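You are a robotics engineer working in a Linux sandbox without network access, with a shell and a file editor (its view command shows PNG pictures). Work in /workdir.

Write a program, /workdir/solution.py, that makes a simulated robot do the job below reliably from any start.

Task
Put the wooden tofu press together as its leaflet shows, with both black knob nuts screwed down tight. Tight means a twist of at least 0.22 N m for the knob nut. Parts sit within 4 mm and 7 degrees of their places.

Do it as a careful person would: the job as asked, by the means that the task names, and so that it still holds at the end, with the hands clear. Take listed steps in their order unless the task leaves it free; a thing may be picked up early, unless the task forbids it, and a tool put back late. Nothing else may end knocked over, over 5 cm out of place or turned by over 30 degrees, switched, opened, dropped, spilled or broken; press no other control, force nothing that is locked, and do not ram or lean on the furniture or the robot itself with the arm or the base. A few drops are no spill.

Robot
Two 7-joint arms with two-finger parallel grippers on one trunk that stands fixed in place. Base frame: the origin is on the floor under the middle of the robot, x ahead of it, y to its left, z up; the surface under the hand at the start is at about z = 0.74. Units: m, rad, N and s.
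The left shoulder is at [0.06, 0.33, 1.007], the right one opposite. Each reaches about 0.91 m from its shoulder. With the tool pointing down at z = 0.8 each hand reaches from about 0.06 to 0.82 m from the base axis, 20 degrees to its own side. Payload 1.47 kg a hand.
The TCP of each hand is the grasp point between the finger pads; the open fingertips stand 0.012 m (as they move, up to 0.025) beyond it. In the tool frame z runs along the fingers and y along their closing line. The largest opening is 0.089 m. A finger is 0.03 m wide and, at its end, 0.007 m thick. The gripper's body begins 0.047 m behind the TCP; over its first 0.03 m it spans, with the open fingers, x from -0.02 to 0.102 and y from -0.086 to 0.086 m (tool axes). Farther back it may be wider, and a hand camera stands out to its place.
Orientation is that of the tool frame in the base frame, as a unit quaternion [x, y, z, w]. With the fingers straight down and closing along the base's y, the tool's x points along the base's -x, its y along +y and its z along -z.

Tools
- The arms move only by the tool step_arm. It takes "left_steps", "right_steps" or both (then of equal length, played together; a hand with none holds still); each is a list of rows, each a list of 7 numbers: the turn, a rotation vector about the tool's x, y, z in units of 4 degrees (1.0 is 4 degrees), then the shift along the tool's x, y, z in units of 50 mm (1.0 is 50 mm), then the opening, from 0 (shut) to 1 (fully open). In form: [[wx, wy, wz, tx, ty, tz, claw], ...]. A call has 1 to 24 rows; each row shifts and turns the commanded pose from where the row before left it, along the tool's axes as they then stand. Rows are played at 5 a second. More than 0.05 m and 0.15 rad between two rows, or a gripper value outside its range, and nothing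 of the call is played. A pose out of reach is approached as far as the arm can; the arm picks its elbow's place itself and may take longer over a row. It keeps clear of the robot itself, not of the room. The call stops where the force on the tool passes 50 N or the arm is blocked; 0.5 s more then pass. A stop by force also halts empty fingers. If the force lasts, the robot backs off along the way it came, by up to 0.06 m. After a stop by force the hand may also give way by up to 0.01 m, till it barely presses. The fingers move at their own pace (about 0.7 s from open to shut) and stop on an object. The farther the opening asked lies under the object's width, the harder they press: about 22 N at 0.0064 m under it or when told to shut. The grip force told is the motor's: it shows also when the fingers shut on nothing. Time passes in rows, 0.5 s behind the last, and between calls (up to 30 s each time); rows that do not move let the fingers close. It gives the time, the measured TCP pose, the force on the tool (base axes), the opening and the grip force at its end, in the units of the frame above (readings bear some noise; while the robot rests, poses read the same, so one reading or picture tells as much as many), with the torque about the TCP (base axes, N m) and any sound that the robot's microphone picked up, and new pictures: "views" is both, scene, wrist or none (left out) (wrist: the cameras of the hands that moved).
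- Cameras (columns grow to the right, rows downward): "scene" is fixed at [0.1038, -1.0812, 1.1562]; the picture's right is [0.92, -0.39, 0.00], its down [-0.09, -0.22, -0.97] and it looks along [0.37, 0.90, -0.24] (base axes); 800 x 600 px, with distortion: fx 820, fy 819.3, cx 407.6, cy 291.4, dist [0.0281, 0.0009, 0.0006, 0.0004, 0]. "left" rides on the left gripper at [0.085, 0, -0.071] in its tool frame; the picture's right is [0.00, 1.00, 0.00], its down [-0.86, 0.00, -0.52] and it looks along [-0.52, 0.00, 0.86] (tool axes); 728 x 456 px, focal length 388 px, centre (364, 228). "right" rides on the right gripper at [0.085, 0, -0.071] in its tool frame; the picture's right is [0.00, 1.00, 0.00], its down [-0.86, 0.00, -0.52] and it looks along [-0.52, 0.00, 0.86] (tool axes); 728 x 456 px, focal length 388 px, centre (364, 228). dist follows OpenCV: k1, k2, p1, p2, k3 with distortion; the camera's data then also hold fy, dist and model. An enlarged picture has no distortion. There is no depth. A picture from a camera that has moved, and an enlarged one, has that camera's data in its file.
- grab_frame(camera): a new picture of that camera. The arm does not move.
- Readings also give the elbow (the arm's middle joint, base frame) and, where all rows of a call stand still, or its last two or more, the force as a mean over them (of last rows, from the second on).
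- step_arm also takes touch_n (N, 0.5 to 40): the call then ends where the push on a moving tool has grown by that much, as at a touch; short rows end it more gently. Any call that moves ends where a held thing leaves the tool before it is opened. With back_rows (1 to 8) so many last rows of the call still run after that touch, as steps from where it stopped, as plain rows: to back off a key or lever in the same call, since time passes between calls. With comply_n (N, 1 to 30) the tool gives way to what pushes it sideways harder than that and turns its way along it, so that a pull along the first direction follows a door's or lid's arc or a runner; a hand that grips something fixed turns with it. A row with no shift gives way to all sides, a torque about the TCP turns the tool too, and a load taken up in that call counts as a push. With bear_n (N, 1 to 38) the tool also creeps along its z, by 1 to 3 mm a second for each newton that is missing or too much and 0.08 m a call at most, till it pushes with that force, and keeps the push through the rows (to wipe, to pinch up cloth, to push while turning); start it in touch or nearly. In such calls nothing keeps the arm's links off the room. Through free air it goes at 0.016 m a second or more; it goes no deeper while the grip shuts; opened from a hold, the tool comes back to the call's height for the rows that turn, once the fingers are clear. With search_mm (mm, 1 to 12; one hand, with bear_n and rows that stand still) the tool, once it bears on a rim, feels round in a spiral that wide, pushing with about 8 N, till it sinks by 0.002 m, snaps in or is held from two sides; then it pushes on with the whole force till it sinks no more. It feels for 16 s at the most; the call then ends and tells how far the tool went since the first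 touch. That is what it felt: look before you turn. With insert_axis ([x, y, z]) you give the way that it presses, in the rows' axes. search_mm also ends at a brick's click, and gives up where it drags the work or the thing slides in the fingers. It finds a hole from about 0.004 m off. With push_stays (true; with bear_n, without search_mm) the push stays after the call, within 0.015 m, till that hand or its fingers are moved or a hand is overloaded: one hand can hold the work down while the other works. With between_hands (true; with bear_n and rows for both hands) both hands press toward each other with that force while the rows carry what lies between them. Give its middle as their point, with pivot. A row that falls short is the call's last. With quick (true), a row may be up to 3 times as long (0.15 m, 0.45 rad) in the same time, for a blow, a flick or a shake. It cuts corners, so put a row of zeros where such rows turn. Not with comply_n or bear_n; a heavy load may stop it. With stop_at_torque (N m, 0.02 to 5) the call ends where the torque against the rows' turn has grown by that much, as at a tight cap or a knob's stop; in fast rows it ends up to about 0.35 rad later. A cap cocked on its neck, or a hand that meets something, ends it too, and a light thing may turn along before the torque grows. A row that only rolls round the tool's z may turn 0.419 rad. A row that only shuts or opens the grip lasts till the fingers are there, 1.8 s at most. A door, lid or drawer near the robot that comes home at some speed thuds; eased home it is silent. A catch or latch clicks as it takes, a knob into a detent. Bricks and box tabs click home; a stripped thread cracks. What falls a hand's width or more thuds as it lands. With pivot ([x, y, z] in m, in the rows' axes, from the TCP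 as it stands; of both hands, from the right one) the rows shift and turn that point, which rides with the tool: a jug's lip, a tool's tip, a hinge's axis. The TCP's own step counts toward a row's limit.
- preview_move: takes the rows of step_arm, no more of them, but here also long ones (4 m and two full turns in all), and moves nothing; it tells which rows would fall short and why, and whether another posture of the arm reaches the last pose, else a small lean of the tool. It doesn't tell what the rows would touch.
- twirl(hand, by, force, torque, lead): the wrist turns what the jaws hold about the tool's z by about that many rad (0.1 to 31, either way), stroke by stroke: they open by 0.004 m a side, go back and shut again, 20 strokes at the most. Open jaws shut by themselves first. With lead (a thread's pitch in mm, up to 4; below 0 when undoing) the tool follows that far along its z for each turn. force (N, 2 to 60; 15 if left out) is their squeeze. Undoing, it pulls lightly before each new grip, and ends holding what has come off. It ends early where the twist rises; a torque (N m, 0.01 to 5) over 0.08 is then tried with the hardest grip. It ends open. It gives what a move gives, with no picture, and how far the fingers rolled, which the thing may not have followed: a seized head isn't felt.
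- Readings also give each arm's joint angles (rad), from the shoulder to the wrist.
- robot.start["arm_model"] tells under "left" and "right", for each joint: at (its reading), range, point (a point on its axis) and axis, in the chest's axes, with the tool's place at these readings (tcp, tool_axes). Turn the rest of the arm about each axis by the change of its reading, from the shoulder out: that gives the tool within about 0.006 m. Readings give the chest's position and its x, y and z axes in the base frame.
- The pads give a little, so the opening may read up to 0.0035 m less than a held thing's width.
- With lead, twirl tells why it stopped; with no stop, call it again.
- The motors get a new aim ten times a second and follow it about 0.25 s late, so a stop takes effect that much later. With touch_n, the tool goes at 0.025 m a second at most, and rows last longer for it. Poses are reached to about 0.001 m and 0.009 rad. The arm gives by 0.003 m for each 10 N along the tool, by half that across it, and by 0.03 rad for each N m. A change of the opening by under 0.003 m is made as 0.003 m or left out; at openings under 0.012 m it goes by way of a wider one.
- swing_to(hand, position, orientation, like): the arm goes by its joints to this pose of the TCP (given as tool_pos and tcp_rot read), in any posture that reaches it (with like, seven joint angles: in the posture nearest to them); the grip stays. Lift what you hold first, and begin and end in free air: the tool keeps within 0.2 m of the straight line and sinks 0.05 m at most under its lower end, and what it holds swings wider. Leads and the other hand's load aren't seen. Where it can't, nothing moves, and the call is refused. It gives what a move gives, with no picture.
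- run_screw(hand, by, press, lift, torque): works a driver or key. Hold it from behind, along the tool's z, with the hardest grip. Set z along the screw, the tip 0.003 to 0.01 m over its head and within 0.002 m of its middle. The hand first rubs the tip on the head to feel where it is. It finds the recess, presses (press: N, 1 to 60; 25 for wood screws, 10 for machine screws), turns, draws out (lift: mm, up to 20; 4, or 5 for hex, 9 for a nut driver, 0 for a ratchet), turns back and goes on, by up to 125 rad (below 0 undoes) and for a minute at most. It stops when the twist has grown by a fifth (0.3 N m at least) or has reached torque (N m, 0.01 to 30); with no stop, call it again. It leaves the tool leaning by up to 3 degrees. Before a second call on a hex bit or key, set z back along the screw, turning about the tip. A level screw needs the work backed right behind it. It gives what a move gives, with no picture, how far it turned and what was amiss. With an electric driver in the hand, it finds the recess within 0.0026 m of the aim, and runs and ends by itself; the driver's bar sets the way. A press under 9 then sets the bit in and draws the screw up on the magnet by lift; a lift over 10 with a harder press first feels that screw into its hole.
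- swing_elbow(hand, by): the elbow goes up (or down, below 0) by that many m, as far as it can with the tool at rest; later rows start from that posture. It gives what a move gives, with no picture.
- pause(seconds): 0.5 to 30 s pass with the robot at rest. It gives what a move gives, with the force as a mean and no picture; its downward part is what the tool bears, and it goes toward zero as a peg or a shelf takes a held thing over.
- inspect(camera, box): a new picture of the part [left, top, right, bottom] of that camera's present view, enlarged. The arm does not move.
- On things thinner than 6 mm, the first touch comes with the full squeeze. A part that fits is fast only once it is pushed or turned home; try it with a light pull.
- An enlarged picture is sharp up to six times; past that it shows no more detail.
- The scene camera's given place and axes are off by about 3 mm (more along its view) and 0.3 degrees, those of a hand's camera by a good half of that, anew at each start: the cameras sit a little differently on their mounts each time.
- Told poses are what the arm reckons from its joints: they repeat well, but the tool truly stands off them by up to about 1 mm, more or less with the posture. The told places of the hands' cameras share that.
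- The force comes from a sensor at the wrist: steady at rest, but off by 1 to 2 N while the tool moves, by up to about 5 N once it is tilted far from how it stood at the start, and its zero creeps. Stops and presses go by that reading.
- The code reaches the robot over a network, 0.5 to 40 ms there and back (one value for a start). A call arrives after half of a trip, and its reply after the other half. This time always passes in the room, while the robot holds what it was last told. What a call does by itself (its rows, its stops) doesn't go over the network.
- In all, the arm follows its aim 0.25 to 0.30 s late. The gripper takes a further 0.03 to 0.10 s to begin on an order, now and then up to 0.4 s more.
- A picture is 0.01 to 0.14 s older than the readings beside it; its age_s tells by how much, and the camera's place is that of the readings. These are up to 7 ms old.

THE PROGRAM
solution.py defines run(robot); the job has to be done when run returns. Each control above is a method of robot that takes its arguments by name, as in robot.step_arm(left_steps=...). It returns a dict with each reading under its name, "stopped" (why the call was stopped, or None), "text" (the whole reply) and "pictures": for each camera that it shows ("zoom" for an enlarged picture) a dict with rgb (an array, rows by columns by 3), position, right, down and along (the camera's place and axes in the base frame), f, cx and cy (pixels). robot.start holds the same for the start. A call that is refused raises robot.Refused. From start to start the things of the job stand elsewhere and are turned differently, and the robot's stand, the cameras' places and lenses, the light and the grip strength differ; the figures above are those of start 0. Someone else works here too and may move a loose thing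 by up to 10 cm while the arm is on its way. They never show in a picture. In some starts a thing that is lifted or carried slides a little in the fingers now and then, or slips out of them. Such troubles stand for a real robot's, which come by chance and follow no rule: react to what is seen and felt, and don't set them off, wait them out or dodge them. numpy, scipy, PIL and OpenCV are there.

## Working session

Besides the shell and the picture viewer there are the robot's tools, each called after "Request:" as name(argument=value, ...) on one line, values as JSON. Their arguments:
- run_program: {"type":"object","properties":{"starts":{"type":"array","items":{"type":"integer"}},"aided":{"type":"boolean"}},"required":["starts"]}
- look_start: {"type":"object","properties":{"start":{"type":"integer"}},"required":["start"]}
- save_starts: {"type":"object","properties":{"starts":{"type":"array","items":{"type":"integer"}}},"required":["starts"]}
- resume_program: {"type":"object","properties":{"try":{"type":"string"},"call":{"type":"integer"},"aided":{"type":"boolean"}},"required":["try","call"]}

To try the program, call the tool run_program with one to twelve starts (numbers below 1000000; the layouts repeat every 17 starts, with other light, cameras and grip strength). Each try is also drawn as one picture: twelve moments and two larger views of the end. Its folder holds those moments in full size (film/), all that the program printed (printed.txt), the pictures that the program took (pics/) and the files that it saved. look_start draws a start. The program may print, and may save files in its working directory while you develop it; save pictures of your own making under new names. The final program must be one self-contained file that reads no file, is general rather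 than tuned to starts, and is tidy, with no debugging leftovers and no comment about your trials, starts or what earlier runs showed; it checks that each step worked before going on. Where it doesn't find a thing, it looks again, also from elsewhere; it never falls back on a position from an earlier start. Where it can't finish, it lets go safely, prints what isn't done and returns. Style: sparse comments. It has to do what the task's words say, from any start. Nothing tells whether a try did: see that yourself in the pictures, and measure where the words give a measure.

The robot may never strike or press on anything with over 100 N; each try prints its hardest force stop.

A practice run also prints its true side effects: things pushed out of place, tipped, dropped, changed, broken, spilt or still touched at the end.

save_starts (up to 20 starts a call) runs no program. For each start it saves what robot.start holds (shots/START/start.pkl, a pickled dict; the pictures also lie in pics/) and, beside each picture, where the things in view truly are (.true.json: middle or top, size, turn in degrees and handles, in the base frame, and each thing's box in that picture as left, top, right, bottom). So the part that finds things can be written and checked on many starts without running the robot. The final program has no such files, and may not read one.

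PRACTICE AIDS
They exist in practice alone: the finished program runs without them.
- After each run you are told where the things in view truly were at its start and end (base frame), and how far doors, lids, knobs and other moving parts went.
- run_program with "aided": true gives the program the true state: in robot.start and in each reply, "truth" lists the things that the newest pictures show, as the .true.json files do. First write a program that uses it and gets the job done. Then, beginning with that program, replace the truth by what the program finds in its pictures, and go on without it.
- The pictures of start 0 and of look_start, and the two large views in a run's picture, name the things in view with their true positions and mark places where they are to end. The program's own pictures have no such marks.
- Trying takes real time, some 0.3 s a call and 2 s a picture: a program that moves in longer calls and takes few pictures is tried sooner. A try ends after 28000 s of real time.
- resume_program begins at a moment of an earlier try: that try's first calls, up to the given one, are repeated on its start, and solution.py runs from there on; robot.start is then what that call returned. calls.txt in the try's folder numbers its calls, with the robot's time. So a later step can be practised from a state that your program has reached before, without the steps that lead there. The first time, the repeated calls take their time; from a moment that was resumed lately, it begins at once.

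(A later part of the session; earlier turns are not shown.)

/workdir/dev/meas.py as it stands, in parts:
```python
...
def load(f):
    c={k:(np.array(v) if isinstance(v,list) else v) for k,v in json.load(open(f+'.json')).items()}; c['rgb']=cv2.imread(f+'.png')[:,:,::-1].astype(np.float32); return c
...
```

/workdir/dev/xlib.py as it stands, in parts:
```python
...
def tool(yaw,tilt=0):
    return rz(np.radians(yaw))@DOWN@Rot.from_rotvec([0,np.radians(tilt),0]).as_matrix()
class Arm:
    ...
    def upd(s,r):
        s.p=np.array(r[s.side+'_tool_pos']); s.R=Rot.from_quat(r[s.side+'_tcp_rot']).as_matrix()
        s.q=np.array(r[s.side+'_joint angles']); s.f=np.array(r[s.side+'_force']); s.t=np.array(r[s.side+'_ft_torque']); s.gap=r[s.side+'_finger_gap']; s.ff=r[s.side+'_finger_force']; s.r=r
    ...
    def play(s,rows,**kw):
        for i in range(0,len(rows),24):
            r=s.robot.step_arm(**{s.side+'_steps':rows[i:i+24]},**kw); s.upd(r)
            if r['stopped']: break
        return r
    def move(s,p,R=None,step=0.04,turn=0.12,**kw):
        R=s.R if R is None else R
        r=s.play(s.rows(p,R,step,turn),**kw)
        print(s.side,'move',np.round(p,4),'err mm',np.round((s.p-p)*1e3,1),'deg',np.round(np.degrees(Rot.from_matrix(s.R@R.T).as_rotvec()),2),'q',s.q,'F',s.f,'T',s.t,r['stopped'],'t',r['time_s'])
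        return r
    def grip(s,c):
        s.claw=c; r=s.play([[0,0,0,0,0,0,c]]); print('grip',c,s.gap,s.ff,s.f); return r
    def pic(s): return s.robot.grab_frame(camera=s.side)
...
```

```bash
cd /workdir && cat src/c_fit.py src/d_find.py dev/common.py dev/det.py
```

```text
# ---------------------------------------------------------------- fitting shapes to pictures

MOUNT = pose((0.085, 0, -0.071), np.array([(0, 1, 0), (-0.85617, 0, -0.51669), (-0.51669, 0, 0.85617)]).T)
WIDTH, HEIGHT = 728, 456
Fit = namedtuple('Fit', 'T score seen weight')


class View:
    """A picture from a hand's camera."""

    def __init__(self, picture, hand):
        self.hand, self.rgb = hand, picture['rgb']
        self.f, self.centre = picture['f'], np.array([picture['cx'] - 0.5, picture['cy'] - 0.5])
        U, _, Vt = np.linalg.svd(np.stack([picture['right'], picture['down'], picture['along']], 1))
        self.tool = pose(picture['position'], U @ Vt) @ inv(MOUNT)
        self.fingers = fingers_shape(hand.gap)
        self.blurs = {}

    @property
    def camera(self):
        return self.tool @ self.hand.camera_fix @ MOUNT

    def project(self, points):
        local = apply(inv(self.camera), points)
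        depth = np.maximum(local[..., 2], 0.01)
        return self.centre + self.f * local[..., :2] / depth[..., None], depth

    def blurred(self, sigma):
        sigma = 2 ** (round(2 * np.log2(max(sigma, 1))) / 2)
        if sigma not in self.blurs:
            self.blurs[sigma] = cv2.GaussianBlur(np.log(self.rgb.astype(np.float32) + 25), (0, 0), sigma)
        return self.blurs[sigma], sigma

    def shows(self, points, others=()):
        pixels, _ = self.project(points)
        shown = np.all((pixels > 3) & (pixels < np.array(self.rgb.shape[1::-1]) - 4), 1)
        for shape, T, grown in [(self.fingers, self.tool, 1.5 * MM)] + [(s, T, -0.3 * MM) for s, T in others]:
            local = inv(T)
            shown[shown] = ~shape.hides(apply(local, self.camera[:3, 3]), apply(local, points[shown]), grown)
        return shown


def sample(image, pixels):
    pixels = np.asarray(pixels, np.float32)
    return cv2.remap(image, pixels[..., 0], pixels[..., 1], cv2.INTER_LINEAR, borderMode=cv2.BORDER_REPLICATE)


def visible_edges(view, shape, T, others):
    points, tangents = shape.edges(apply(inv(T), view.camera[:3, 3]))
    shown = view.shows(apply(T, points), [(shape, T), *others])
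    return points[shown], tangents[shown]


def edge_matches(view, T, points, tangents, reach):
    """Colour steps within reach of each edge point: offsets, strengths and how a nudge of T changes them."""
    pixels, depth = view.project(apply(T, points))
    along = (view.project(apply(T, points + 1e-4 * tangents))[0] - pixels) / 1e-4
    scale = view.f / depth
    keep = norm(along, axis=1) > 0.25 * scale
    if not keep.any():
        return None
    points, pixels, along, scale = points[keep], pixels[keep], unit(along[keep]), scale[keep]
    normal = along[:, ::-1] * (1, -1)
    span = np.maximum(reach * scale, 3)
    image, sigma = view.blurred(np.median(span) / 7)
    steps = np.linspace(-1, 1, 33)
    line = pixels[:, None] + normal[:, None] * (span[:, None] * steps)[..., None]
    colour = sum(sample(image, line + (along * k * 0.5 * MM * scale[:, None])[:, None]) for k in (-1, 0, 1)) / 3
    slope = norm(colour[:, 2:] - colour[:, :-2], axis=2) * (8 * max(sigma, 1.3) / span)[:, None]
    before, here, after = slope[:, :-2], slope[:, 1:-1], slope[:, 2:]
    peak = (here > before) & (here >= after)
    between = np.where(peak, 0.5 * (before - after) / np.minimum(before - 2 * here + after, -1e-9), 0)
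    offsets = (steps[2:-2] + between / 16) * (span / scale)[:, None]
    strengths = peak * here ** 2 / (here ** 2 + 0.04 ** 2)
    moves = [view.project(apply(T @ nudge(1e-5 * e), points))[0] - pixels for e in np.eye(6)]
    rates = np.stack([(move * normal).sum(1) / scale for move in moves], 1) / 1e-5
    return offsets, strengths, rates, 1 / scale, points


def fit(shape, T, views, others=(), loose=(0.02, 0.02, 0.002, 0.01, 0.01, 0.5), reaches=(5, 2.5, 1.2, 0.7)):
    """The pose near T that lays the shape's edges on those in the pictures. loose: spread of T in its own axes."""
    start, prior = T, np.diag(1 / np.square(loose))
    for reach in np.array(reaches) * MM:
        found = [edge_matches(v, T, *visible_edges(v, shape, T, others), reach) for v in views]
        found = [f for f in found if f is not None]
        if not found:
            return Fit(start, 0.0, 0, np.zeros((6, 6)))
        offsets, strengths, rates, pixel, _ = map(np.concatenate, zip(*found))
        so_far = np.r_[(inv(start) @ T)[:3, 3], turn_vector(start[:3, :3].T @ T[:3, :3])]
        six = np.zeros(6)
        for share in (0.6, 0.5, 0.4, 0.3, 0.25, 0.2, 0.2):
            sigma = np.maximum(share * reach, 0.6 * pixel)
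            w = strengths * np.exp(-0.5 * ((offsets - (rates @ six)[:, None]) / sigma[:, None]) ** 2)
            total = w.sum(1)
            target = (w * offsets).sum(1) / (total + 1e-9)
            trust = total / (total + 0.3) / (2 * sigma) ** 2
            weight = rates.T @ (rates * trust[:, None])
            six = np.linalg.solve(weight + prior, rates.T @ (trust * target) - prior @ so_far)
        T = T @ nudge(six)
    near = np.abs(offsets - (rates @ six)[:, None]) < np.maximum(0.35 * MM, 0.8 * pixel)[:, None]
    return Fit(T, float((strengths * near).max(1).mean()), len(offsets), weight)

# ---------------------------------------------------------------- searching the table

class Grid:
    """A patch of the table, seen from straight above: rows along x, columns along y."""

    def __init__(self, x0, x1, y0, y1, step=2 * MM):
        self.corner, self.step = np.array([x0, y0]), step
        self.size = (int((x1 - x0) / step), int((y1 - y0) / step))

    def points(self, z):
        xy = np.moveaxis(np.indices(self.size), 0, -1) * self.step + self.corner
        return np.dstack([xy, np.full(self.size, z)])

    def cells(self, points):
        cells = np.rint((points[..., :2] - self.corner) / self.step).astype(int)
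        return np.clip(cells[..., 0], 0, self.size[0] - 1), np.clip(cells[..., 1], 0, self.size[1] - 1)

    def warp(self, view, z, others=(), grown=0):
        """The picture laid on the level z, and where it holds."""
        pixels, depth = view.project(self.points(z))
        image = view.blurred(0.5 * self.step * view.f / np.median(depth))[0]
        covered = cover(view, [(view.fingers, view.tool)], 14 * view.f / 388) | cover(view, others, grown)
        covered[:2], covered[-2:], covered[:, :2], covered[:, -2:] = 1, 1, 1, 1
        return sample(image, pixels), (sample(covered, pixels) == 0) & (depth > 0.02)


def cover(view, shapes, grown):
    mask = np.zeros(view.rgb.shape[:2], np.uint8)
    for shape, T in shapes:
        for corners in shape.corners:
            outline = cv2.convexHull(view.project(apply(T, corners))[0].clip(-9999, 9999).astype(np.int32))
            cv2.fillConvexPoly(mask, outline, 1)
            cv2.polylines(mask, [outline], True, 1, int(2 * grown) + 1)
    return mask


WORK = Grid(0.2, 1.0, -0.52, 0.6)


def tints(colours):
    r, g, b = np.moveaxis(colours, -1, 0)
    return np.stack([r - b, g - (r + b) / 2, (r + g + b) / 3], -1)


def table_tint(views):
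    """The table's colour in one camera: the commonest near-grey on its top."""
    patch = Grid(0.38, 0.76, -0.33, 0.42, 0.01)
    seen = np.vstack([tints(image[valid]) for image, valid in (patch.warp(v, TABLE) for v in views)])
    seen = seen[np.abs(seen[:, 0]) < 0.2]
    return np.median(seen[norm(seen[:, :2] - np.median(seen[:, :2], 0), axis=1) < 0.05], 0)


def likeness(tint, colour):
    spread = (0.17, 0.05, 0.45) if colour[0] > 0.1 else (0.09, 0.05, 0.4)
    return np.exp(-0.5 * np.square((tint - colour) / spread).sum(-1)).astype(np.float32)


def face_points(shape, T, eye):
    """Points on the shape's skin that lie clear of its edges and face eye."""
    eye = apply(inv(T), eye)
    points = shape.skin[~shape.hides(eye, shape.skin, -0.3 * MM)]
    edges = shape.edges(eye)[0]
    clear = norm(points[:, None] - edges[None], axis=2).min(1) > 1.5 * MM
    return apply(T, points[clear])


def colour_match(kind, T, views, others):
    found = []
    for view in views:
        points = face_points(kind.shape, T, view.camera[:3, 3])
        points = points[view.shows(points, others)]
        if len(points):
            tint = tints(sample(view.blurred(1)[0], view.project(points)[0][None])[0]) - view.hand.table_tint
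            found.append(likeness(tint, kind.colour))
    return float(np.concatenate(found).mean()) if found else 0.0


class Search:
    """Slides a shape's level edges over the pictures, laid on the heights of those edges."""

    def __init__(self, views, grid, others=()):
        self.views, self.grid, self.others, self.levels = views, grid, others, {}
        self.padded = [fft.next_fast_len(n + 70) for n in grid.size]

    def level(self, z):
        key = round(z / (2 * MM))
        if key not in self.levels:
            edges, count, seen = 0, 0, []
            for view in self.views:
                image, valid = self.grid.warp(view, key * 2 * MM, self.others, 1)
                valid = ndimage.binary_erosion(valid)
                slope = np.gradient(image, axis=0) + 1j * np.gradient(image, axis=1)
                edges = edges + valid * np.square(slope).sum(2) / (np.square(np.abs(slope)).sum(2) + 0.06 ** 2)
                count = count + valid
                seen.append((tints(image) - view.hand.table_tint, valid))
            count = count + 0.3
            self.levels[key] = fft.fft2((edges / count).astype(np.complex64), self.padded), seen, count
        return self.levels[key]

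    def spectrum(self, points, values):
        plane = np.zeros(self.padded, np.complex64)
        at = points[:, :2] / self.grid.step
        low = np.floor(at).astype(int)
        for corner in itertools.product((0, 1), repeat=2):
            share = np.prod(1 - np.abs(at - low - corner), 1)
            np.add.at(plane, tuple(((low + corner) % self.padded).T), values * share)
        return np.conj(fft.fft2(plane))

    def best(self, kind, rest, yaws, count):
        """The likeliest poses among rest, turned by one of the yaws and slid along the table."""
        eye = apply(inv(rest), rest[:3, 3] + 2 * Z)
        points, tangents = kind.shape.edges(eye)
        shown = ~kind.shape.hides(eye, points, -0.05 * MM)
        points, tangents = apply(rest, points[shown]), tangents[shown] @ rest[:3, :3].T
        left = np.abs(tangents[:, 2]) < 0.3
        layers = []
        while left.any() and len(layers) < (1 if kind.colour else 3):
            near = (np.abs(points[:, 2, None] - points[:, 2]) < 2 * MM) & left
            layers.append(near[np.argmax(left * near.sum(1) * (1 + 20 * (points[:, 2] - rest[2, 3])))])
            left &= ~layers[-1]
        levels = [self.level(points[layer, 2].mean()) for layer in layers]
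        if kind.colour:
            face = face_points(kind.shape, rest, rest[:3, 3] + 2 * Z)
            face = face[face[:, 2] > points[layers[0], 2].mean() - 3 * MM]
            _, seen, number = levels[0]
            colour = fft.fft2(sum(likeness(tint, kind.colour) * valid for tint, valid in seen) / number, self.padded)
        top, top_yaw = np.full(self.grid.size, -1.0), np.zeros(self.grid.size)
        for yaw in yaws:
            R = turn(Z * yaw)
            along = tangents @ R.T
            across = -np.square(along[:, 0] + 1j * along[:, 1]) / np.sum(layers)
            total = sum(level[0] * self.spectrum(points[k] @ R.T, across[k]) for level, k in zip(levels, layers))
            if kind.colour and len(face):
                total = total + 0.5 * colour * self.spectrum(face @ R.T, 1 / len(face))
            score = fft.ifft2(total).real[:self.grid.size[0], :self.grid.size[1]]
            top_yaw[score > top] = yaw
            top = np.maximum(top, score)
        peaks = np.argwhere(top == ndimage.maximum_filter(top, 9))
        peaks = peaks[np.argsort(-top[tuple(peaks.T)])[:count]]
        return [(top[i, j], flat_pose(*(self.grid.corner + self.grid.step * np.array([i, j])), top_yaw[i, j], 0) @ rest)
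                for i, j in peaks]


def yaw_range(kind, upright=True):
    size = np.abs(kind.shape.points[:, :2] if upright else kind.shape.points).max()
    whole = 2 * np.pi / (kind.folds if upright else 1)
    return np.linspace(0, whole, 1 if kind.round and upright else int(whole * size / (4 * MM)) + 2, endpoint=False)


def resting(T, sway=1.5 * MM, tilt=0.002):
    """Spread of a pose that is free to slide and turn on the table, in its own axes."""
    up = np.abs(T[2, :3])
    return np.r_[np.where(up > 0.7, sway, 0.02), np.where(up > 0.7, 0.5, tilt)]

import glob, pickle, json, sys, time
exec(''.join(open(f).read() for f in sorted(glob.glob('/workdir/src/*.py'))))
np.set_printoptions(precision=2,suppress=True,linewidth=220)
class FakeHand:
    def __init__(s): s.gap=0.0887; s.camera_fix=np.eye(4)
def draw(view,shape,T,others=(),im=None,col=(255,0,0)):
    im=view.rgb.copy() if im is None else im
    p,_=visible_edges(view,shape,T,others)
    for u in view.project(apply(T,p))[0]: cv2.circle(im,(int(u[0]*16),int(u[1]*16)),16,col,-1,cv2.LINE_AA,4)
    return im
def montage(ims,cols,f,w=728):
    ims=[cv2.resize(i,(w,int(w*456/728)),interpolation=cv2.INTER_AREA) for i in ims]
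    while len(ims)%cols: ims.append(np.zeros_like(ims[0]))
    cv2.imwrite(f,np.vstack([np.hstack(ims[i:i+cols]) for i in range(0,len(ims),cols)])[:,:,::-1])
def six_of(T): return np.r_[T[:3,3]*1e3,turn_vector(T[:3,:3])/DEG]
exec(open('/workdir/dev/common.py').read())
key={'tofu press base':BASE,'ribbed drain board':DRAIN,'grooved side board':SIDE,'end board':END,'pressing lid':LID,'round pressing block':BLOCK,'stop sleeve':SLEEVE,'cross bar':BAR,'knob nut':NUT}
for s in map(int,sys.argv[1:]):
    t0=time.time()
    st=pickle.load(open(f'/workdir/shots/{s}/start.pkl','rb')); V=[]; tr={}
    for h in('left','right'):
        v=View(st['pictures'][h],FakeHand()); v.hand.table_tint=table_tint([v]); V.append(v)
    for h in('left','right','scene'):
        for t in json.load(open(f'/workdir/shots/{s}/pics/000_{h}.true.json'))['things']:
            if t['name'] in key: tr[tuple(t['centre'])]=key[t['name']]
    S=Search(V,WORK); print('start',s)
    for kind in (BASE,)+STEPS:
        o=[]
        for sc,T in S.best(kind,pose((0,0,TABLE+kind.floor)),yaw_range(kind),kind.count+1):
            f=fit(kind.shape,T,V,loose=resting(T)); d=min(norm(np.array(c[:2])-f.T[:2,3]) for c,k in tr.items() if k is kind)
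            o.append(f"{'OK' if d<.006 else '--'} {sc:.2f}/{f.score:.2f}/{colour_match(kind,f.T,V,()):.2f}")
        print(f'  {kind.name:15s}',' | '.join(o))
    for sc,T in S.best(LEAFLET,pose((0,0,TABLE)),np.arange(-105,-74,1.5)*DEG,2):
        f=fit(LEAFLET.shape,T,V,loose=resting(T)); print('  leaflet',round(sc,2),round(f.score,2),f.seen,six_of(f.T)[[0,1,5]],end='')
    print(' t',time.time()-t0)
```

```bash
cd /workdir && cat dev/bundle.py dev/xlib.py dev/mont.py; cat solution.py
```

```text
exec(open('/workdir/dev/common.py').read())
from scipy.optimize import least_squares
log,tr=pickle.load(open('/workdir/runs/005_start13/log.pkl','rb'))
H={'left':FakeHand(),'right':FakeHand()}
SH=dict(base=base_shape(),drain=drain_shape(),side=side_shape(),end=end_shape(),lid=lid_shape(),block=block_shape(),sleeve=sleeve_shape(),bar=bar_shape(),nut=nut_shape())
key={'tofu press base':'base','ribbed drain board':'drain','grooved side board':'side','end board':'end','pressing lid':'lid','round pressing block':'block','stop sleeve':'sleeve','cross bar':'bar','knob nut':'nut'}
W=[[key[t['name']],flat_pose(*t['centre'][:2],t['yaw']*DEG+(np.pi if key[t['name']]=='side' else 0),t['foot_top_z'][0])] for t in tr if t['name'] in key]
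V=[(e['name'],e['side'],View(e['pic'],H[e['side']])) for e in log]
if __name__=='__main__':
  for h in H:
    vs=[v for n,s,v in V if n=='base' and s==h]
    for it in range(2):
        fs=[fit(SH['base'],W[0][1],[v],loose=(.02,.02,.01,.03,.03,.3)) for v in vs]
        print(h,it,'scores',[(round(f.score,2),f.seen) for f in fs])
        if it: 
            for f in fs: print(six_of(inv(B)@f.T))
        old=H[h].camera_fix
        def res(x):
            F=nudge(x[:6]); B=W[0][1]@nudge([x[6],x[7],0,0,0,x[8]])
            return np.concatenate([six_of(inv(B)@v.tool@F@inv(old)@inv(v.tool)@f.T)/[.3,.3,.4,.08,.08,.06] for v,f in zip(vs,fs)]+[x[:3]/.002,x[3:6]/.003])
        x=least_squares(res,np.zeros(9),x_scale=1e-3).x
        H[h].camera_fix=nudge(x[:6]); B=W[0][1]@nudge([x[6],x[7],0,0,0,x[8]])
        print(' fix',six_of(H[h].camera_fix),'cam shift',(H[h].camera_fix@MOUNT-MOUNT)[:3,3]*1e3,'base',six_of(B))
  pickle.dump({h:H[h].camera_fix for h in H},open('/workdir/dev/fix13.pkl','wb'))
  ims=[]
  for name in ('base','side','drain','bar','lid','nut'):
    v=[v for n,s,v in V if n==name][2]; im=None
    for n,T in W:
        o=[(SH[m],U) for m,U in W if U is not T]
        f=fit(SH[n],T,[v],o)
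        if f.seen>30: im=draw(v,SH[n],f.T,o,im); print(name,n,round(f.score,2),f.seen,six_of(inv(T)@f.T))
    ims.append(im)
  montage(ims,2,'/workdir/dev/m.png')
import numpy as np, time
from scipy.spatial.transform import Rotation as Rot
def rz(a): return Rot.from_rotvec([0,0,a]).as_matrix()
DOWN=np.diag([-1.,1,-1])
def tool(yaw,tilt=0):
    return rz(np.radians(yaw))@DOWN@Rot.from_rotvec([0,np.radians(tilt),0]).as_matrix()
class Arm:
    def __init__(s,robot,side):
        s.robot=robot; s.side=side; s.claw=1.0; s.upd(robot.start)
    def upd(s,r):
        s.p=np.array(r[s.side+'_tool_pos']); s.R=Rot.from_quat(r[s.side+'_tcp_rot']).as_matrix()
        s.q=np.array(r[s.side+'_joint angles']); s.f=np.array(r[s.side+'_force']); s.t=np.array(r[s.side+'_ft_torque']); s.gap=r[s.side+'_finger_gap']; s.ff=r[s.side+'_finger_force']; s.r=r
    def rows(s,p,R,step=0.04,turn=0.12):
        rv=Rot.from_matrix(s.R.T@R).as_rotvec(); d=np.array(p)-s.p
        n=max(1,int(np.ceil(np.linalg.norm(d)/step)),int(np.ceil(np.linalg.norm(rv)/turn)))
        out=[]
        for i in range(n):
            Ri=s.R@Rot.from_rotvec(rv*i/n).as_matrix()
            out.append([*(rv/n/np.radians(4)),*(Ri.T@d/n/0.05),s.claw])
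        return [[float(x) for x in r] for r in out]
    def play(s,rows,**kw):
        for i in range(0,len(rows),24):
            r=s.robot.step_arm(**{s.side+'_steps':rows[i:i+24]},**kw); s.upd(r)
            if r['stopped']: break
        return r
    def move(s,p,R=None,step=0.04,turn=0.12,**kw):
        R=s.R if R is None else R
        r=s.play(s.rows(p,R,step,turn),**kw)
        print(s.side,'move',np.round(p,4),'err mm',np.round((s.p-p)*1e3,1),'deg',np.round(np.degrees(Rot.from_matrix(s.R@R.T).as_rotvec()),2),'q',s.q,'F',s.f,'T',s.t,r['stopped'],'t',r['time_s'])
        return r
    def grip(s,c):
        s.claw=c; r=s.play([[0,0,0,0,0,0,c]]); print('grip',c,s.gap,s.ff,s.f); return r
    def pic(s): return s.robot.grab_frame(camera=s.side)
    def zoom(s,box): return s.robot.inspect(camera=s.side,box=[int(b) for b in box])
    def view(s,target,dist,yaw,tilt):
        R=tool(yaw,tilt); along=R@np.array([-0.5167,0,0.8562]); c=np.array(target)-along*dist
        return s.move(c-R@np.array([0.085,0,-0.071]),R)
import sys, cv2, numpy as np
out=sys.argv[1]; cols=int(sys.argv[2]); w=int(sys.argv[3]); ims=[]
for f in sys.argv[4:]:
    rot=f.endswith('@'); f=f.rstrip('@'); im=cv2.imread(f)
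    if rot: im=im[::-1,::-1].copy()
    im=cv2.resize(im,(w,int(w*im.shape[0]/im.shape[1])),interpolation=cv2.INTER_AREA)
    cv2.putText(im,f.split('/')[-1][:-4],(3,14),0,0.5,(0,255,255),1); ims.append(im)
h=max(i.shape[0] for i in ims)
ims=[np.vstack([i,np.zeros((h-i.shape[0],w,3),np.uint8)]) for i in ims]
while len(ims)%cols: ims.append(np.zeros_like(ims[0]))
cv2.imwrite(out,np.vstack([np.hstack(ims[i:i+cols]) for i in range(0,len(ims),cols)]))
import numpy as np, time
from scipy.spatial.transform import Rotation as Rot
def rz(a): return Rot.from_rotvec([0,0,a]).as_matrix()
DOWN=np.diag([-1.,1,-1])
def tool(yaw,tilt=0):
    return rz(np.radians(yaw))@DOWN@Rot.from_rotvec([0,np.radians(tilt),0]).as_matrix()
class Arm:
    def __init__(s,robot,side):
        s.robot=robot; s.side=side; s.claw=1.0; s.upd(robot.start)
    def upd(s,r):
        s.p=np.array(r[s.side+'_tool_pos']); s.R=Rot.from_quat(r[s.side+'_tcp_rot']).as_matrix()
        s.q=np.array(r[s.side+'_joint angles']); s.f=np.array(r[s.side+'_force']); s.t=np.array(r[s.side+'_ft_torque']); s.gap=r[s.side+'_finger_gap']; s.ff=r[s.side+'_finger_force']; s.r=r
    def rows(s,p,R,step=0.04,turn=0.12):
        rv=Rot.from_matrix(s.R.T@R).as_rotvec(); d=np.array(p)-s.p
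        n=max(1,int(np.ceil(np.linalg.norm(d)/step)),int(np.ceil(np.linalg.norm(rv)/turn)))
        out=[]
        for i in range(n):
            Ri=s.R@Rot.from_rotvec(rv*i/n).as_matrix()
            out.append([*(rv/n/np.radians(4)),*(Ri.T@d/n/0.05),s.claw])
        return [[float(x) for x in r] for r in out]
    def play(s,rows,**kw):
        for i in range(0,len(rows),24):
            r=s.robot.step_arm(**{s.side+'_steps':rows[i:i+24]},**kw); s.upd(r)
            if r['stopped']: break
        return r
    def move(s,p,R=None,step=0.04,turn=0.12,**kw):
        R=s.R if R is None else R
        r=s.play(s.rows(p,R,step,turn),**kw)
        print(s.side,'move',np.round(p,4),'err mm',np.round((s.p-p)*1e3,1),'deg',np.round(np.degrees(Rot.from_matrix(s.R@R.T).as_rotvec()),2),'q',s.q,'F',s.f,'T',s.t,r['stopped'],'t',r['time_s'])
        return r
    def grip(s,c):
        s.claw=c; r=s.play([[0,0,0,0,0,0,c]]); print('grip',c,s.gap,s.ff,s.f); return r
    def pic(s): return s.robot.grab_frame(camera=s.side)
    def zoom(s,box): return s.robot.inspect(camera=s.side,box=[int(b) for b in box])
    def view(s,target,dist,yaw,tilt):
        R=tool(yaw,tilt); along=R@np.array([-0.5167,0,0.8562]); c=np.array(target)-along*dist
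        return s.move(c-R@np.array([0.085,0,-0.071]),R)
import pickle
def run(robot):
    L=Arm(robot,'left'); R=Arm(robot,'right'); log=[]
    T={}
    for t in robot.start['truth']: T.setdefault(t['name'],[]).append(t)
    def rec(A,name,P=None,w=None):
        A.play([[0,0,0,0,0,0,A.claw]])
        if P is None: r=A.pic(); c=r['pictures'][A.side]
        else:
            d=A.R.T@(np.array(P)-A.p)-[0.085,0,-0.071]; z=d@[-.5167,0,.8562]; u=364+388.4*d[1]/z; v=228+388.4*(d@[-.8562,0,-.5167])/z; hw=max(61,388.4*w/z/2); hh=hw*456/728
            r=A.zoom([max(0,u-hw),max(0,v-hh),min(728,u+hw),min(456,v+hh)]); c=r['pictures']['zoom']
        print(name,[k for k in r if k!='pictures'][:6],np.round(A.R.T@(c['position']-A.p)*1e3,2))
        log.append(dict(name=name,side=A.side,p=A.p,R=A.R,q=A.q,gap=A.gap,pic=c))
    def tour(A,name,P,dist,poses,w,h=0.98):
        for yaw,tilt in poses:
            A.view(P,dist,yaw,tilt); rec(A,name,P,w)
    b=np.array(T['tofu press base'][0]['centre']); b[2]=0.76
    R.move([0.3,-0.45,1.1],tool(-40))
    tour(L,'base',b,0.3,[(0,0),(45,0),(90,0),(135,0),(180,0),(225,0),(270,0)],0.34)
    L.move([0.45,0.3,1.0],tool(180))
    s=np.array(T['grooved side board'][0]['centre'])
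    tour(L,'side',s,0.27,[(180,0),(135,0),(90,0),(45,0),(10,0)],0.28)
    s=np.array(T['ribbed drain board'][0]['centre'])
    tour(L,'drain',s,0.22,[(30,0),(90,0),(150,0),(210,0)],0.17)
    L.move([0.45,0.3,1.0],tool(210))
    s=np.array(T['cross bar'][0]['centre'])
    tour(L,'bar',s,0.28,[(180,0),(90,0),(45,0),(0,0)],0.3)
    L.move([0.3,0.45,1.1],tool(40))
    R.move([0.45,-0.2,1.0],tool(0))
    tour(R,'base',b,0.3,[(0,0),(-45,0),(-90,0),(-135,0),(-180,0),(-225,0),(-270,0)],0.34)
    R.move([0.45,-0.2,1.0],tool(-270))
    for name,key,w,ys in (('lid','pressing lid',.17,(-270,-180,-90,-10)),('block','round pressing block',.08,(-10,-130,-250)),('nut','knob nut',.08,(-250,-130,-10)),('sleeve','stop sleeve',.16,(-10,-100,-190))):
        s=min((np.array(t['centre']) for t in T[key]),key=lambda p:np.hypot(p[0]-.5,p[1]+.2))
        R.move([R.p[0],R.p[1],0.97])
        tour(R,name,s,0.25,[(y,0) for y in ys],w)
    pickle.dump((log,robot.start['truth']),open('log.pkl','wb'))
```

View /workdir/start0/pics/000_scene.png

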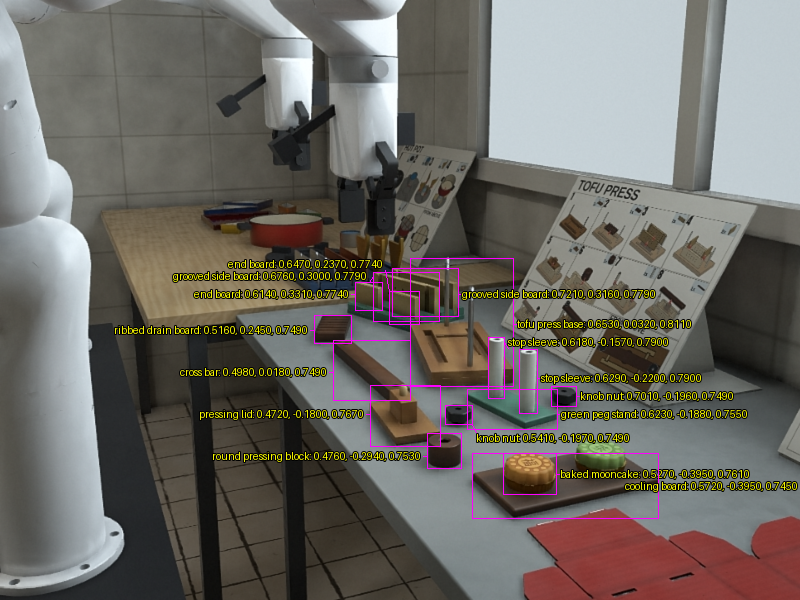

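View /workdir/start0/pics/000_left.png

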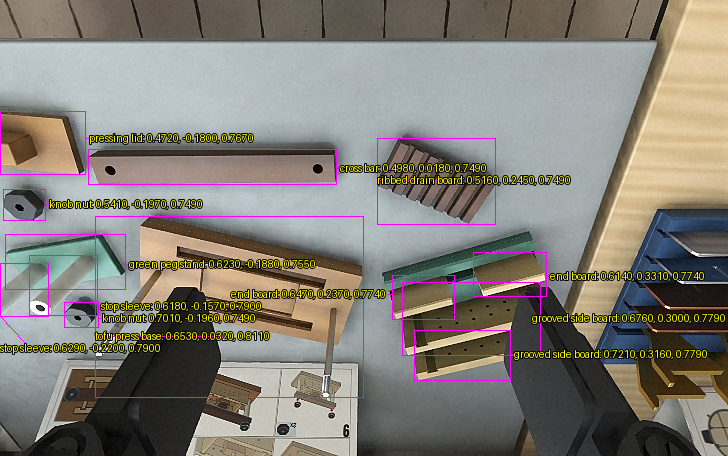

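```bash
cd /workdir && cat dev/layouts.py; cat shots/0/pics/000_scene.true.json | head -c 5000; ls runs/005_start13 runs/005_start13/pics | head -30
```

```text
import pickle, json, numpy as np, cv2
rows=[]
for s in range(17):
    st=pickle.load(open(f'shots/{s}/start.pkl','rb'))
    th={}
    for c in ('scene','left','right'):
        for t in json.load(open(f'shots/{s}/pics/000_{c}.true.json'))['things']:
            th[(t['name'],tuple(t['centre']))]=t
    print('---',s, st['left_tool_pos'], st['right_tool_pos'], st['chest position'], st['chest axes'][0], np.round(st['pictures']['scene']['position'],2))
    for k in sorted(th):
        t=th[k]; print('  ',t['name'],t['centre'],t['size'],t['yaw'],t['foot_top_z'][0])
    P=st['pictures']
    im=np.hstack([cv2.resize(P['scene']['rgb'],(608,456)),P['right']['rgb'],P['left']['rgb']])
    rows.append(im)
for i in range(0,17,3):
    cv2.imwrite(f'dev/lay{i//3}.png',np.vstack(rows[i:i+3])[:,:,::-1])
{"time_s": 0.0, "things": [{"name": "tofu press base", "centre": [0.653, 0.032, 0.811], "size": [0.25, 0.12, 0.143], "yaw": -106.0, "tilt": 0, "foot_top_z": [0.74, 0.883], "box": [410, 258, 513, 386]}, {"name": "ribbed drain board", "centre": [0.516, 0.245, 0.749], "size": [0.111, 0.051, 0.018], "yaw": 66.0, "tilt": 0, "foot_top_z": [0.74, 0.758], "box": [314, 315, 351, 343]}, {"name": "grooved side board", "centre": [0.676, 0.3, 0.779], "size": [0.17, 0.012, 0.062], "yaw": -70.0, "tilt": 0, "foot_top_z": [0.748, 0.81], "box": [373, 272, 439, 321]}, {"name": "end board", "centre": [0.647, 0.237, 0.774], "size": [0.067, 0.01, 0.052], "yaw": -70.0, "tilt": 0, "foot_top_z": [0.748, 0.8], "box": [389, 291, 419, 324]}, {"name": "grooved side board", "centre": [0.721, 0.316, 0.779], "size": [0.17, 0.012, 0.062], "yaw": -70.0, "tilt": 0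, "foot_top_z": [0.748, 0.81], "box": [392, 268, 458, 316]}, {"name": "end board", "centre": [0.614, 0.331, 0.774], "size": [0.067, 0.01, 0.052], "yaw": -70.0, "tilt": 0, "foot_top_z": [0.748, 0.8], "box": [355, 282, 382, 310]}, {"name": "pressing lid", "centre": [0.472, -0.18, 0.767], "size": [0.117, 0.057, 0.054], "yaw": -95.0, "tilt": 0, "foot_top_z": [0.74, 0.794], "box": [370, 385, 440, 446]}, {"name": "round pressing block", "centre": [0.476, -0.294, 0.753], "size": [0.038, 0.038, 0.026], "yaw": 168.0, "tilt": 0, "foot_top_z": [0.74, 0.766], "box": [427, 433, 461, 468]}, {"name": "stop sleeve", "centre": [0.618, -0.157, 0.79], "size": [0.02, 0.02, 0.081], "yaw": 101.0, "tilt": 0, "foot_top_z": [0.75, 0.831], "box": [488, 337, 504, 398]}, {"name": "stop sleeve", "centre": [0.629, -0.22, 0.79], "size": [0.02, 0.02, 0.081], "yaw": 101.0, "tilt": 0, "foot_top_z": [0.75, 0.831], "box": [519, 349, 537, 413]}, {"name": "cross bar", "centre": [0.498, 0.018, 0.749], "size": [0.244, 0.03, 0.018], "yaw": -90.0, "tilt": 0, "foot_top_z": [0.74, 0.758], "box": [333, 340, 410, 400]}, {"name": "knob nut", "centre": [0.701, -0.196, 0.749], "size": [0.034, 0.034, 0.018], "yaw": 103.0, "tilt": 0, "foot_top_z": [0.74, 0.758], "box": [551, 386, 576, 406]}, {"name": "knob nut", "centre": [0.541, -0.197, 0.749], "size": [0.034, 0.034, 0.018], "yaw": -5.0, "tilt": 0, "foot_top_z": [0.74, 0.758], "box": [445, 405, 472, 424]}, {"name": "baked mooncake", "centre": [0.527, -0.395, 0.761], "size": [0.054, 0.054, 0.023], "yaw": -100.0, "tilt": 0, "foot_top_z": [0.75, 0.773], "box": [503, 453, 556, 494]}, {"name": "green peg stand", "centre": [0.623, -0.188, 0.755], "size": [0.12, 0.056, 0.03], "yaw": -79.0, "tilt": 0, "foot_top_z": [0.74, 0.77], "box": [467, 389, 557, 429]}, {"name": "cooling board",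 "centre": [0.572, -0.395, 0.745], "size": [0.09, 0.18, 0.01], "yaw": -90.0, "tilt": 0, "foot_top_z": [0.74, 0.75], "box": [472, 453, 658, 518]}]}runs/005_start13:
calls.txt
film
film.png
log.pkl
pics
printed.txt
solution.py

runs/005_start13/pics:
000_left.json
000_left.png
000_right.json
000_right.png
000_scene.json
000_scene.png
005_zoom.json
005_zoom.png
008_zoom.json
008_zoom.png
012_zoom.json
012_zoom.png
015_zoom.json
015_zoom.png
019_zoom.json
019_zoom.png
022_zoom.json
022_zoom.png
026_zoom.json
026_zoom.png
```

```bash
cd /workdir && cat > dev/truth.py <<'EOF'
import json, pickle, numpy as np
def truth(s):
    th={}
    for c in ('scene','left','right'):
        for t in json.load(open(f'/workdir/shots/{s}/pics/000_{c}.true.json'))['things']:
            th[(t['name'],tuple(t['centre']))]=t
    return [th[k] for k in sorted(th)]
if __name__=='__main__':
    short={'tofu press base':'base','ribbed drain board':'drain','grooved side board':'side','end board':'end','pressing lid':'lid','round pressing block':'block','stop sleeve':'slv','cross bar':'bar','knob nut':'nut'}
    oth=set()
    for s in range(17):
        st=pickle.load(open(f'/workdir/shots/{s}/start.pkl','rb'))
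        T=truth(s)
        print(s,' '.join(f"{short[t['name']]}({t['centre'][0]*1e3:.0f},{t['centre'][1]*1e3:.0f}"+(f",{t['yaw']:.0f})" if short[t['name']] in('base','drain','side','lid','bar') else ')') for t in T if t['name'] in short))
        oth|={t['name'] for t in T if t['name'] not in short}
    print(oth)
EOF
python3 dev/truth.py; python3 -c "
import pickle
st=pickle.load(open('/workdir/shots/0/start.pkl','rb'))
print(st['arm_model']['right']); print(st.keys())"
```

```text
0 bar(498,18,-90) end(614,331) end(647,237) side(676,300,-70) side(721,316,-70) nut(541,-197) nut(701,-196) lid(472,-180,-95) drain(516,245,66) block(476,-294) slv(618,-157) slv(629,-220) base(653,32,-106)
1 bar(509,-94,-93) end(648,192) end(649,292) side(696,242,-91) side(744,241,-91) nut(434,-19) nut(798,-282) lid(567,-313,35) drain(494,194,8) block(604,-215) slv(688,-275) slv(689,-211) base(639,-20,-98)
2 bar(519,94,92) end(621,351) end(623,251) side(670,302,-88) side(718,303,-88) nut(519,-274) nut(537,-77) lid(441,-71,100) drain(487,345,19) block(437,112) slv(678,-183) slv(688,-246) base(652,57,-92)
3 bar(387,87,-88) end(549,412) end(556,313) side(600,366,-86) side(648,369,-86) nut(649,-68) nut(750,-102) lid(469,-173,-77) drain(461,398,61) block(445,147) slv(573,-209) slv(599,-151) base(605,114,-97)
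4 bar(470,12,-98) end(548,360) end(561,260) side(602,316,-83) side(649,322,-83) nut(555,99) nut(644,-313) lid(508,-265,-177) drain(803,355,-62) block(590,-145) slv(708,-243) slv(712,-179) base(671,68,-87)
5 bar(461,145,58) end(596,294) end(599,394) side(646,342,-92) side(694,340,-92) nut(448,-250) nut(471,-31) lid(497,-122,-2) drain(444,366,101) block(740,-19) slv(675,-113) slv(691,-175) base(630,91,-88)
6 bar(473,135,-101) end(644,305) end(644,405) side(692,355,-90) side(740,355,-90) nut(524,-62) nut(592,-68) lid(564,56,98) drain(496,374,69) block(864,-149) slv(723,-133) slv(735,-196) base(721,112,111)
7 bar(547,133,91) end(675,356) end(679,256) side(725,309,-87) side(773,311,-87) nut(611,-238) nut(770,-303) lid(523,-170,65) drain(512,337,-101) block(886,-250) slv(732,-152) slv(738,-216) base(703,58,-113)
8 bar(482,123,-90) end(604,250) end(627,348) side(662,288,-103) side(709,277,-103) nut(527,-47) nut(691,-226) lid(479,-237,90) drain(500,332,43) block(428,-100) slv(602,-154) slv(609,-218) base(659,34,-78)
9 bar(524,80,-67) end(609,303) end(634,399) side(668,339,-104) side(715,327,-104) nut(516,-74) nut(740,-266) lid(562,-213,151) drain(486,346,-106) block(840,-168) slv(676,-175) slv(692,-113) base(686,80,87)
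10 bar(500,192,-81) end(637,318) end(651,417) side(691,361,-98) side(739,355,-98) nut(667,-186) nut(809,-64) lid(562,-160,117) drain(535,366,2) block(630,-38) slv(753,-133) slv(761,-197) base(696,151,2)
11 bar(339,169,-82) end(529,362) end(549,460) side(587,402,-102) side(634,392,-102) nut(343,-207) nut(719,-143) lid(351,-63,-86) drain(424,387,-141) block(648,80) slv(483,-95) slv(506,-155) base(522,146,98)
12 bar(483,127,117) end(621,274) end(636,373) side(676,316,-99) side(723,308,-99) nut(433,-208) nut(749,-298) lid(550,-231,-77) drain(477,359,-60) block(652,-307) slv(653,-142) slv(673,-202) base(647,65,-83)
13 bar(473,70,-91) end(593,266) end(613,364) side(650,306,-101) side(697,296,-101) nut(432,-341) nut(476,-95) lid(470,-187,-152) drain(472,346,167) block(873,-106) slv(627,-170) slv(636,-234) base(596,55,-101)
14 bar(477,5,-89) end(552,132) end(571,231) side(609,172,-101) side(656,163,-101) nut(403,-24) nut(729,-386) lid(474,-304,-44) drain(447,260,97) block(489,-194) slv(736,-211) slv(737,-274) base(642,-77,-176)
15 bar(467,161,-90) end(605,325) end(618,424) side(659,368,-98) side(707,361,-98) nut(477,-250) nut(539,4) lid(545,-145,-24) drain(479,377,89) block(775,-153) slv(662,-103) slv(677,-165) base(666,112,-81)
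16 bar(552,40,-88) end(700,255) end(704,355) side(750,303,-92) side(798,301,-92) nut(568,-297) nut(806,-193) lid(548,-188,-4) drain(604,280,130) block(480,122) slv(664,-203) slv(697,-148) base(703,44,-112)
{'baked mooncake', 'brass stove leg', 'copper divider', 'green peg stand', 'silver divider', 'tofu press leaflet', 'green tea mooncake', 'cooling board', 'green drying rack'}
{'at': [1.39783, -0.54489, -0.86062, 2.21779, -0.41766, 1.32383, -2.41676], 'range': [[-3.05433, 3.05433], [-2.02458, 2.05949], [-3.05433, 3.05433], [-0.05236, 3.15905], [-3.05433, 3.05433], [-1.65806, 3.10669], [-3.05433, 3.05433]], 'point': [[0.06, -0.33, 0.0], [0.06, -0.33, 0.0], [0.0339, -0.4796, 0.2506], [0.0781, -0.4576, 0.2683], [0.3607, -0.2497, 0.2528], [0.3607, -0.2497, 0.2528], [0.4176, -0.1995, 0.1557]], 'axis': [[0.0, 0.0, 1.0], [-0.9851, 0.172, 0.0], [-0.0892, -0.5106, 0.8552], [-0.5308, 0.7509, 0.393], [0.7262, 0.642, -0.2459], [-0.6624, 0.7492, -0.0002], [-0.0009, -0.0011, -1.0]], 'slides': [False, False, False, False, False, False, False], 'tcp': [0.4174, -0.1997, 0.0059], 'tool_axes': [[-1.0, 0.0008, 0.0009], [0.0008, 1.0, -0.0011], [-0.0009, -0.0011, -1.0]]}
dict_keys(['stopped', 'text', 'time_s', 'left_tool_pos', 'left_tcp_rot', 'left_force', 'left_ft_torque', 'left_finger_gap', 'left_finger_force', 'left_joint angles', 'left_elbow', 'right_tool_pos', 'right_tcp_rot', 'right_force', 'right_ft_torque', 'right_finger_gap', 'right_finger_force', 'right_joint angles', 'right_elbow', 'chest position', 'chest axes', 'pictures', 'arm_model'])
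```

```bash
cd /workdir && cat dev/xlib.py > solution.py && cat >> solution.py <<'EOF'
def run(robot):
    L=Arm(robot,'left'); R=Arm(robot,'right')
    def tr(*names):
        r=robot.grab_frame(camera='scene')
        for t in r['truth']:
            if t['name'] in names: print('   ',{k:v for k,v in t.items() if k not in('box','size')})
    L.move([0.3,0.45,1.1],tool(40))
    R.claw=0.55
    R.move([0.541,-0.197,0.85],tool(-5))
    R.move([0.541,-0.197,0.770],step=0.02)
    R.pic()
    R.grip(0.2)
    R.move([0.541,-0.197,0.95])
    R.move([0.624,-0.069,0.93],tool(-5)); R.pic(); tr('knob nut')
    r=R.move([0.624,-0.069,0.905],touch_n=4); print(r['text']); R.pic(); tr('knob nut')
    r=R.play([[0,0,0,0,0,0,R.claw]]*3,bear_n=5,search_mm=4); print(r['text']); R.pic(); tr('knob nut')
    for i in range(3):
        r=robot.twirl(hand='right',by=6.28,force=15,lead=1.25); R.upd(r); print(r['text']); tr('knob nut','tofu press base')
    R.pic()
EOF
```

```text
(no output)
```

Request:
run_program(starts=[0], aided=true)

```text
start 0: the program ran to its end; ended at 106 s after 22 calls; force stops 0; side effects: none; picture: runs/006_start0/film.png
truly, at the start (base frame, m): tofu press base middle [0.653, 0.032, 0.811], turned -106.0 degrees; ribbed drain board middle [0.516, 0.245, 0.749], turned 66.0 degrees; grooved side board middle [0.676, 0.3, 0.779], turned -70.0 degrees; end board middle [0.647, 0.237, 0.774], turned -70.0 degrees; grooved side board middle [0.721, 0.316, 0.779], turned -70.0 degrees; end board middle [0.614, 0.331, 0.774], turned -70.0 degrees; pressing lid middle [0.472, -0.18, 0.767], turned -95.0 degrees; round pressing block middle [0.476, -0.294, 0.753], turned 168.0 degrees; stop sleeve middle [0.618, -0.157, 0.79],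 turned 101.0 degrees; stop sleeve middle [0.629, -0.22, 0.79], turned 101.0 degrees; cross bar middle [0.498, 0.018, 0.749], turned -90.0 degrees; knob nut middle [0.701, -0.196, 0.749], turned 103.0 degrees; knob nut middle [0.541, -0.197, 0.749], turned -5.0 degrees; baked mooncake middle [0.527, -0.395, 0.761], turned -100.0 degrees; green peg stand middle [0.623, -0.188, 0.755], turned -79.0 degrees; cooling board middle [0.572, -0.395, 0.745], turned -90.0 degrees
truly, at the end (base frame, m): tofu press base middle [0.644, 0.025, 0.811], turned -104.0 degrees; ribbed drain board middle [0.516, 0.245, 0.749], turned 66.0 degrees; grooved side board middle [0.676, 0.3, 0.779], turned -70.0 degrees; end board middle [0.647, 0.237, 0.774], turned -70.0 degrees; grooved side board middle [0.721, 0.316, 0.779], turned -70.0 degrees; end board middle [0.614, 0.331, 0.774], turned -70.0 degrees; pressing lid middle [0.472, -0.18, 0.767], turned -95.0 degrees; round pressing block middle [0.476, -0.294, 0.753], turned 168.0 degrees; stop sleeve middle [0.618, -0.157, 0.79], turned 101.0 degrees; stop sleeve middle [0.629, -0.22, 0.79], turned 101.0 degrees; cross bar middle [0.498, 0.018, 0.749], turned -90.0 degrees; knob nut middle [0.701, -0.196, 0.749], turned 103.0 degrees; knob nut middle [0.618, -0.077, 0.875], turned -7.0 degrees; green peg stand middle [0.623, -0.188, 0.755], turned -79.0 degrees; tofu press leaflet middle [0.896, -0.05, 0.873], turned -91.0 degrees; green tea mooncake middle [0.617, -0.395, 0.761], turned -75.0 degrees
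0.74, 0.758]}
    {'name': 'knob nut', 'centre': [0.619, -0.077, 0.878], 'yaw': -8.0, 'tilt': 0, 'foot_top_z': [0.869, 0.887]}
time_s: 76.2
left_tool_pos: [0.3001, 0.4504, 1.1004]
left_tcp_rot: [-0.342, 0.94, 0.0, -0.001]
left_force: [-0.2, 0.1, 0.2]
left_mean force: [-0.12, 0.02, 0.17]
left_ft_torque: [-0.02, -0.02, 0.0]
left_finger_gap: 0.0887
left_finger_force: 0.1
left_joint angles: [0.291, -0.82, -0.445, 2.239, -0.319, 1.667, -2.498]
left_elbow: [-0.108, 0.4038, 1.242]
right_tool_pos: [0.6184, -0.0775, 0.8966]
right_tcp_rot: [0.998, -0.067, 0.002, 0.001]
right_force: [0.1, -0.3, -0.3]
right_mean force: [0.07, -0.25, -0.26]
right_ft_torque: [0.05, 0.02, 0.01]
right_finger_gap: 0.0512
right_finger_force: 0.1
right_joint angles: [0.665, 0.562, -0.311, 1.501, 0.18, 1.105, 0.452]
right_elbow: [0.226, -0.22, 1.2282]
chest position: [-0.0, -0.0001, 1.007]
chest axes: [[1.0, 0.0, 0.0], [0.0, 1.0, 0.0], [0.0, 0.0, 1.0]]
fingers rolled: 6.283
strokes: 4
    {'name': 'tofu press base', 'centre': [0.644, 0.025, 0.811], 'yaw': -104.0, 'tilt': 0, 'foot_top_z': [0.74, 0.883]}
    {'name': 'knob nut', 'centre': [0.701, -0.196, 0.749], 'yaw': 103.0, 'tilt': 0, 'foot_top_z': [0.74, 0.758]}
    {'name': 'knob nut', 'centre': [0.618, -0.077, 0.877], 'yaw': -7.0, 'tilt': 0, 'foot_top_z': [0.868, 0.886]}
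time_s: 105.5
left_tool_pos: [0.3001, 0.4504, 1.1004]
left_tcp_rot: [-0.342, 0.94, 0.0, -0.001]
left_force: [-0.1, 0.3, 0.0]
left_mean force: [-0.03, 0.21, -0.08]
left_ft_torque: [-0.04, -0.01, -0.01]
left_finger_gap: 0.0887
left_finger_force: 0.0
left_joint angles: [0.291, -0.82, -0.445, 2.239, -0.321, 1.667, -2.498]
left_elbow: [-0.108, 0.4038, 1.242]
right_tool_pos: [0.6176, -0.0777, 0.8957]
right_tcp_rot: [0.998, -0.066, 0.003, -0.003]
right_force: [-0.1, 0.0, -0.3]
right_mean force: [-0.12, 0.02, -0.31]
right_ft_torque: [-0.01, -0.01, 0.01]
right_finger_gap: 0.0512
right_finger_force: 0.2
right_joint angles: [0.539, 0.541, -0.147, 1.515, 0.087, 1.086, 0.504]
right_elbow: [0.232, -0.2359, 1.231]
chest position: [-0.0, -0.0001, 1.007]
chest axes: [[1.0, 0.0, 0.0], [0.0, 1.0, 0.0], [0.0, 0.0, 1.0]]
fingers rolled: 6.283
strokes: 4
    {'name': 'tofu press base', 'centre': [0.644, 0.025, 0.811], 'yaw': -104.0, 'tilt': 0, 'foot_top_z': [0.74, 0.883]}
    {'name': 'knob nut', 'centre': [0.701, -0.196, 0.749], 'yaw': 103.0, 'tilt': 0, 'foot_top_z': [0.74, 0.758]}
    {'name': 'knob nut', 'centre': [0.618, -0.077, 0.875], 'yaw': -7.0, 'tilt': 0, 'foot_top_z': [0.866, 0.884]}
```

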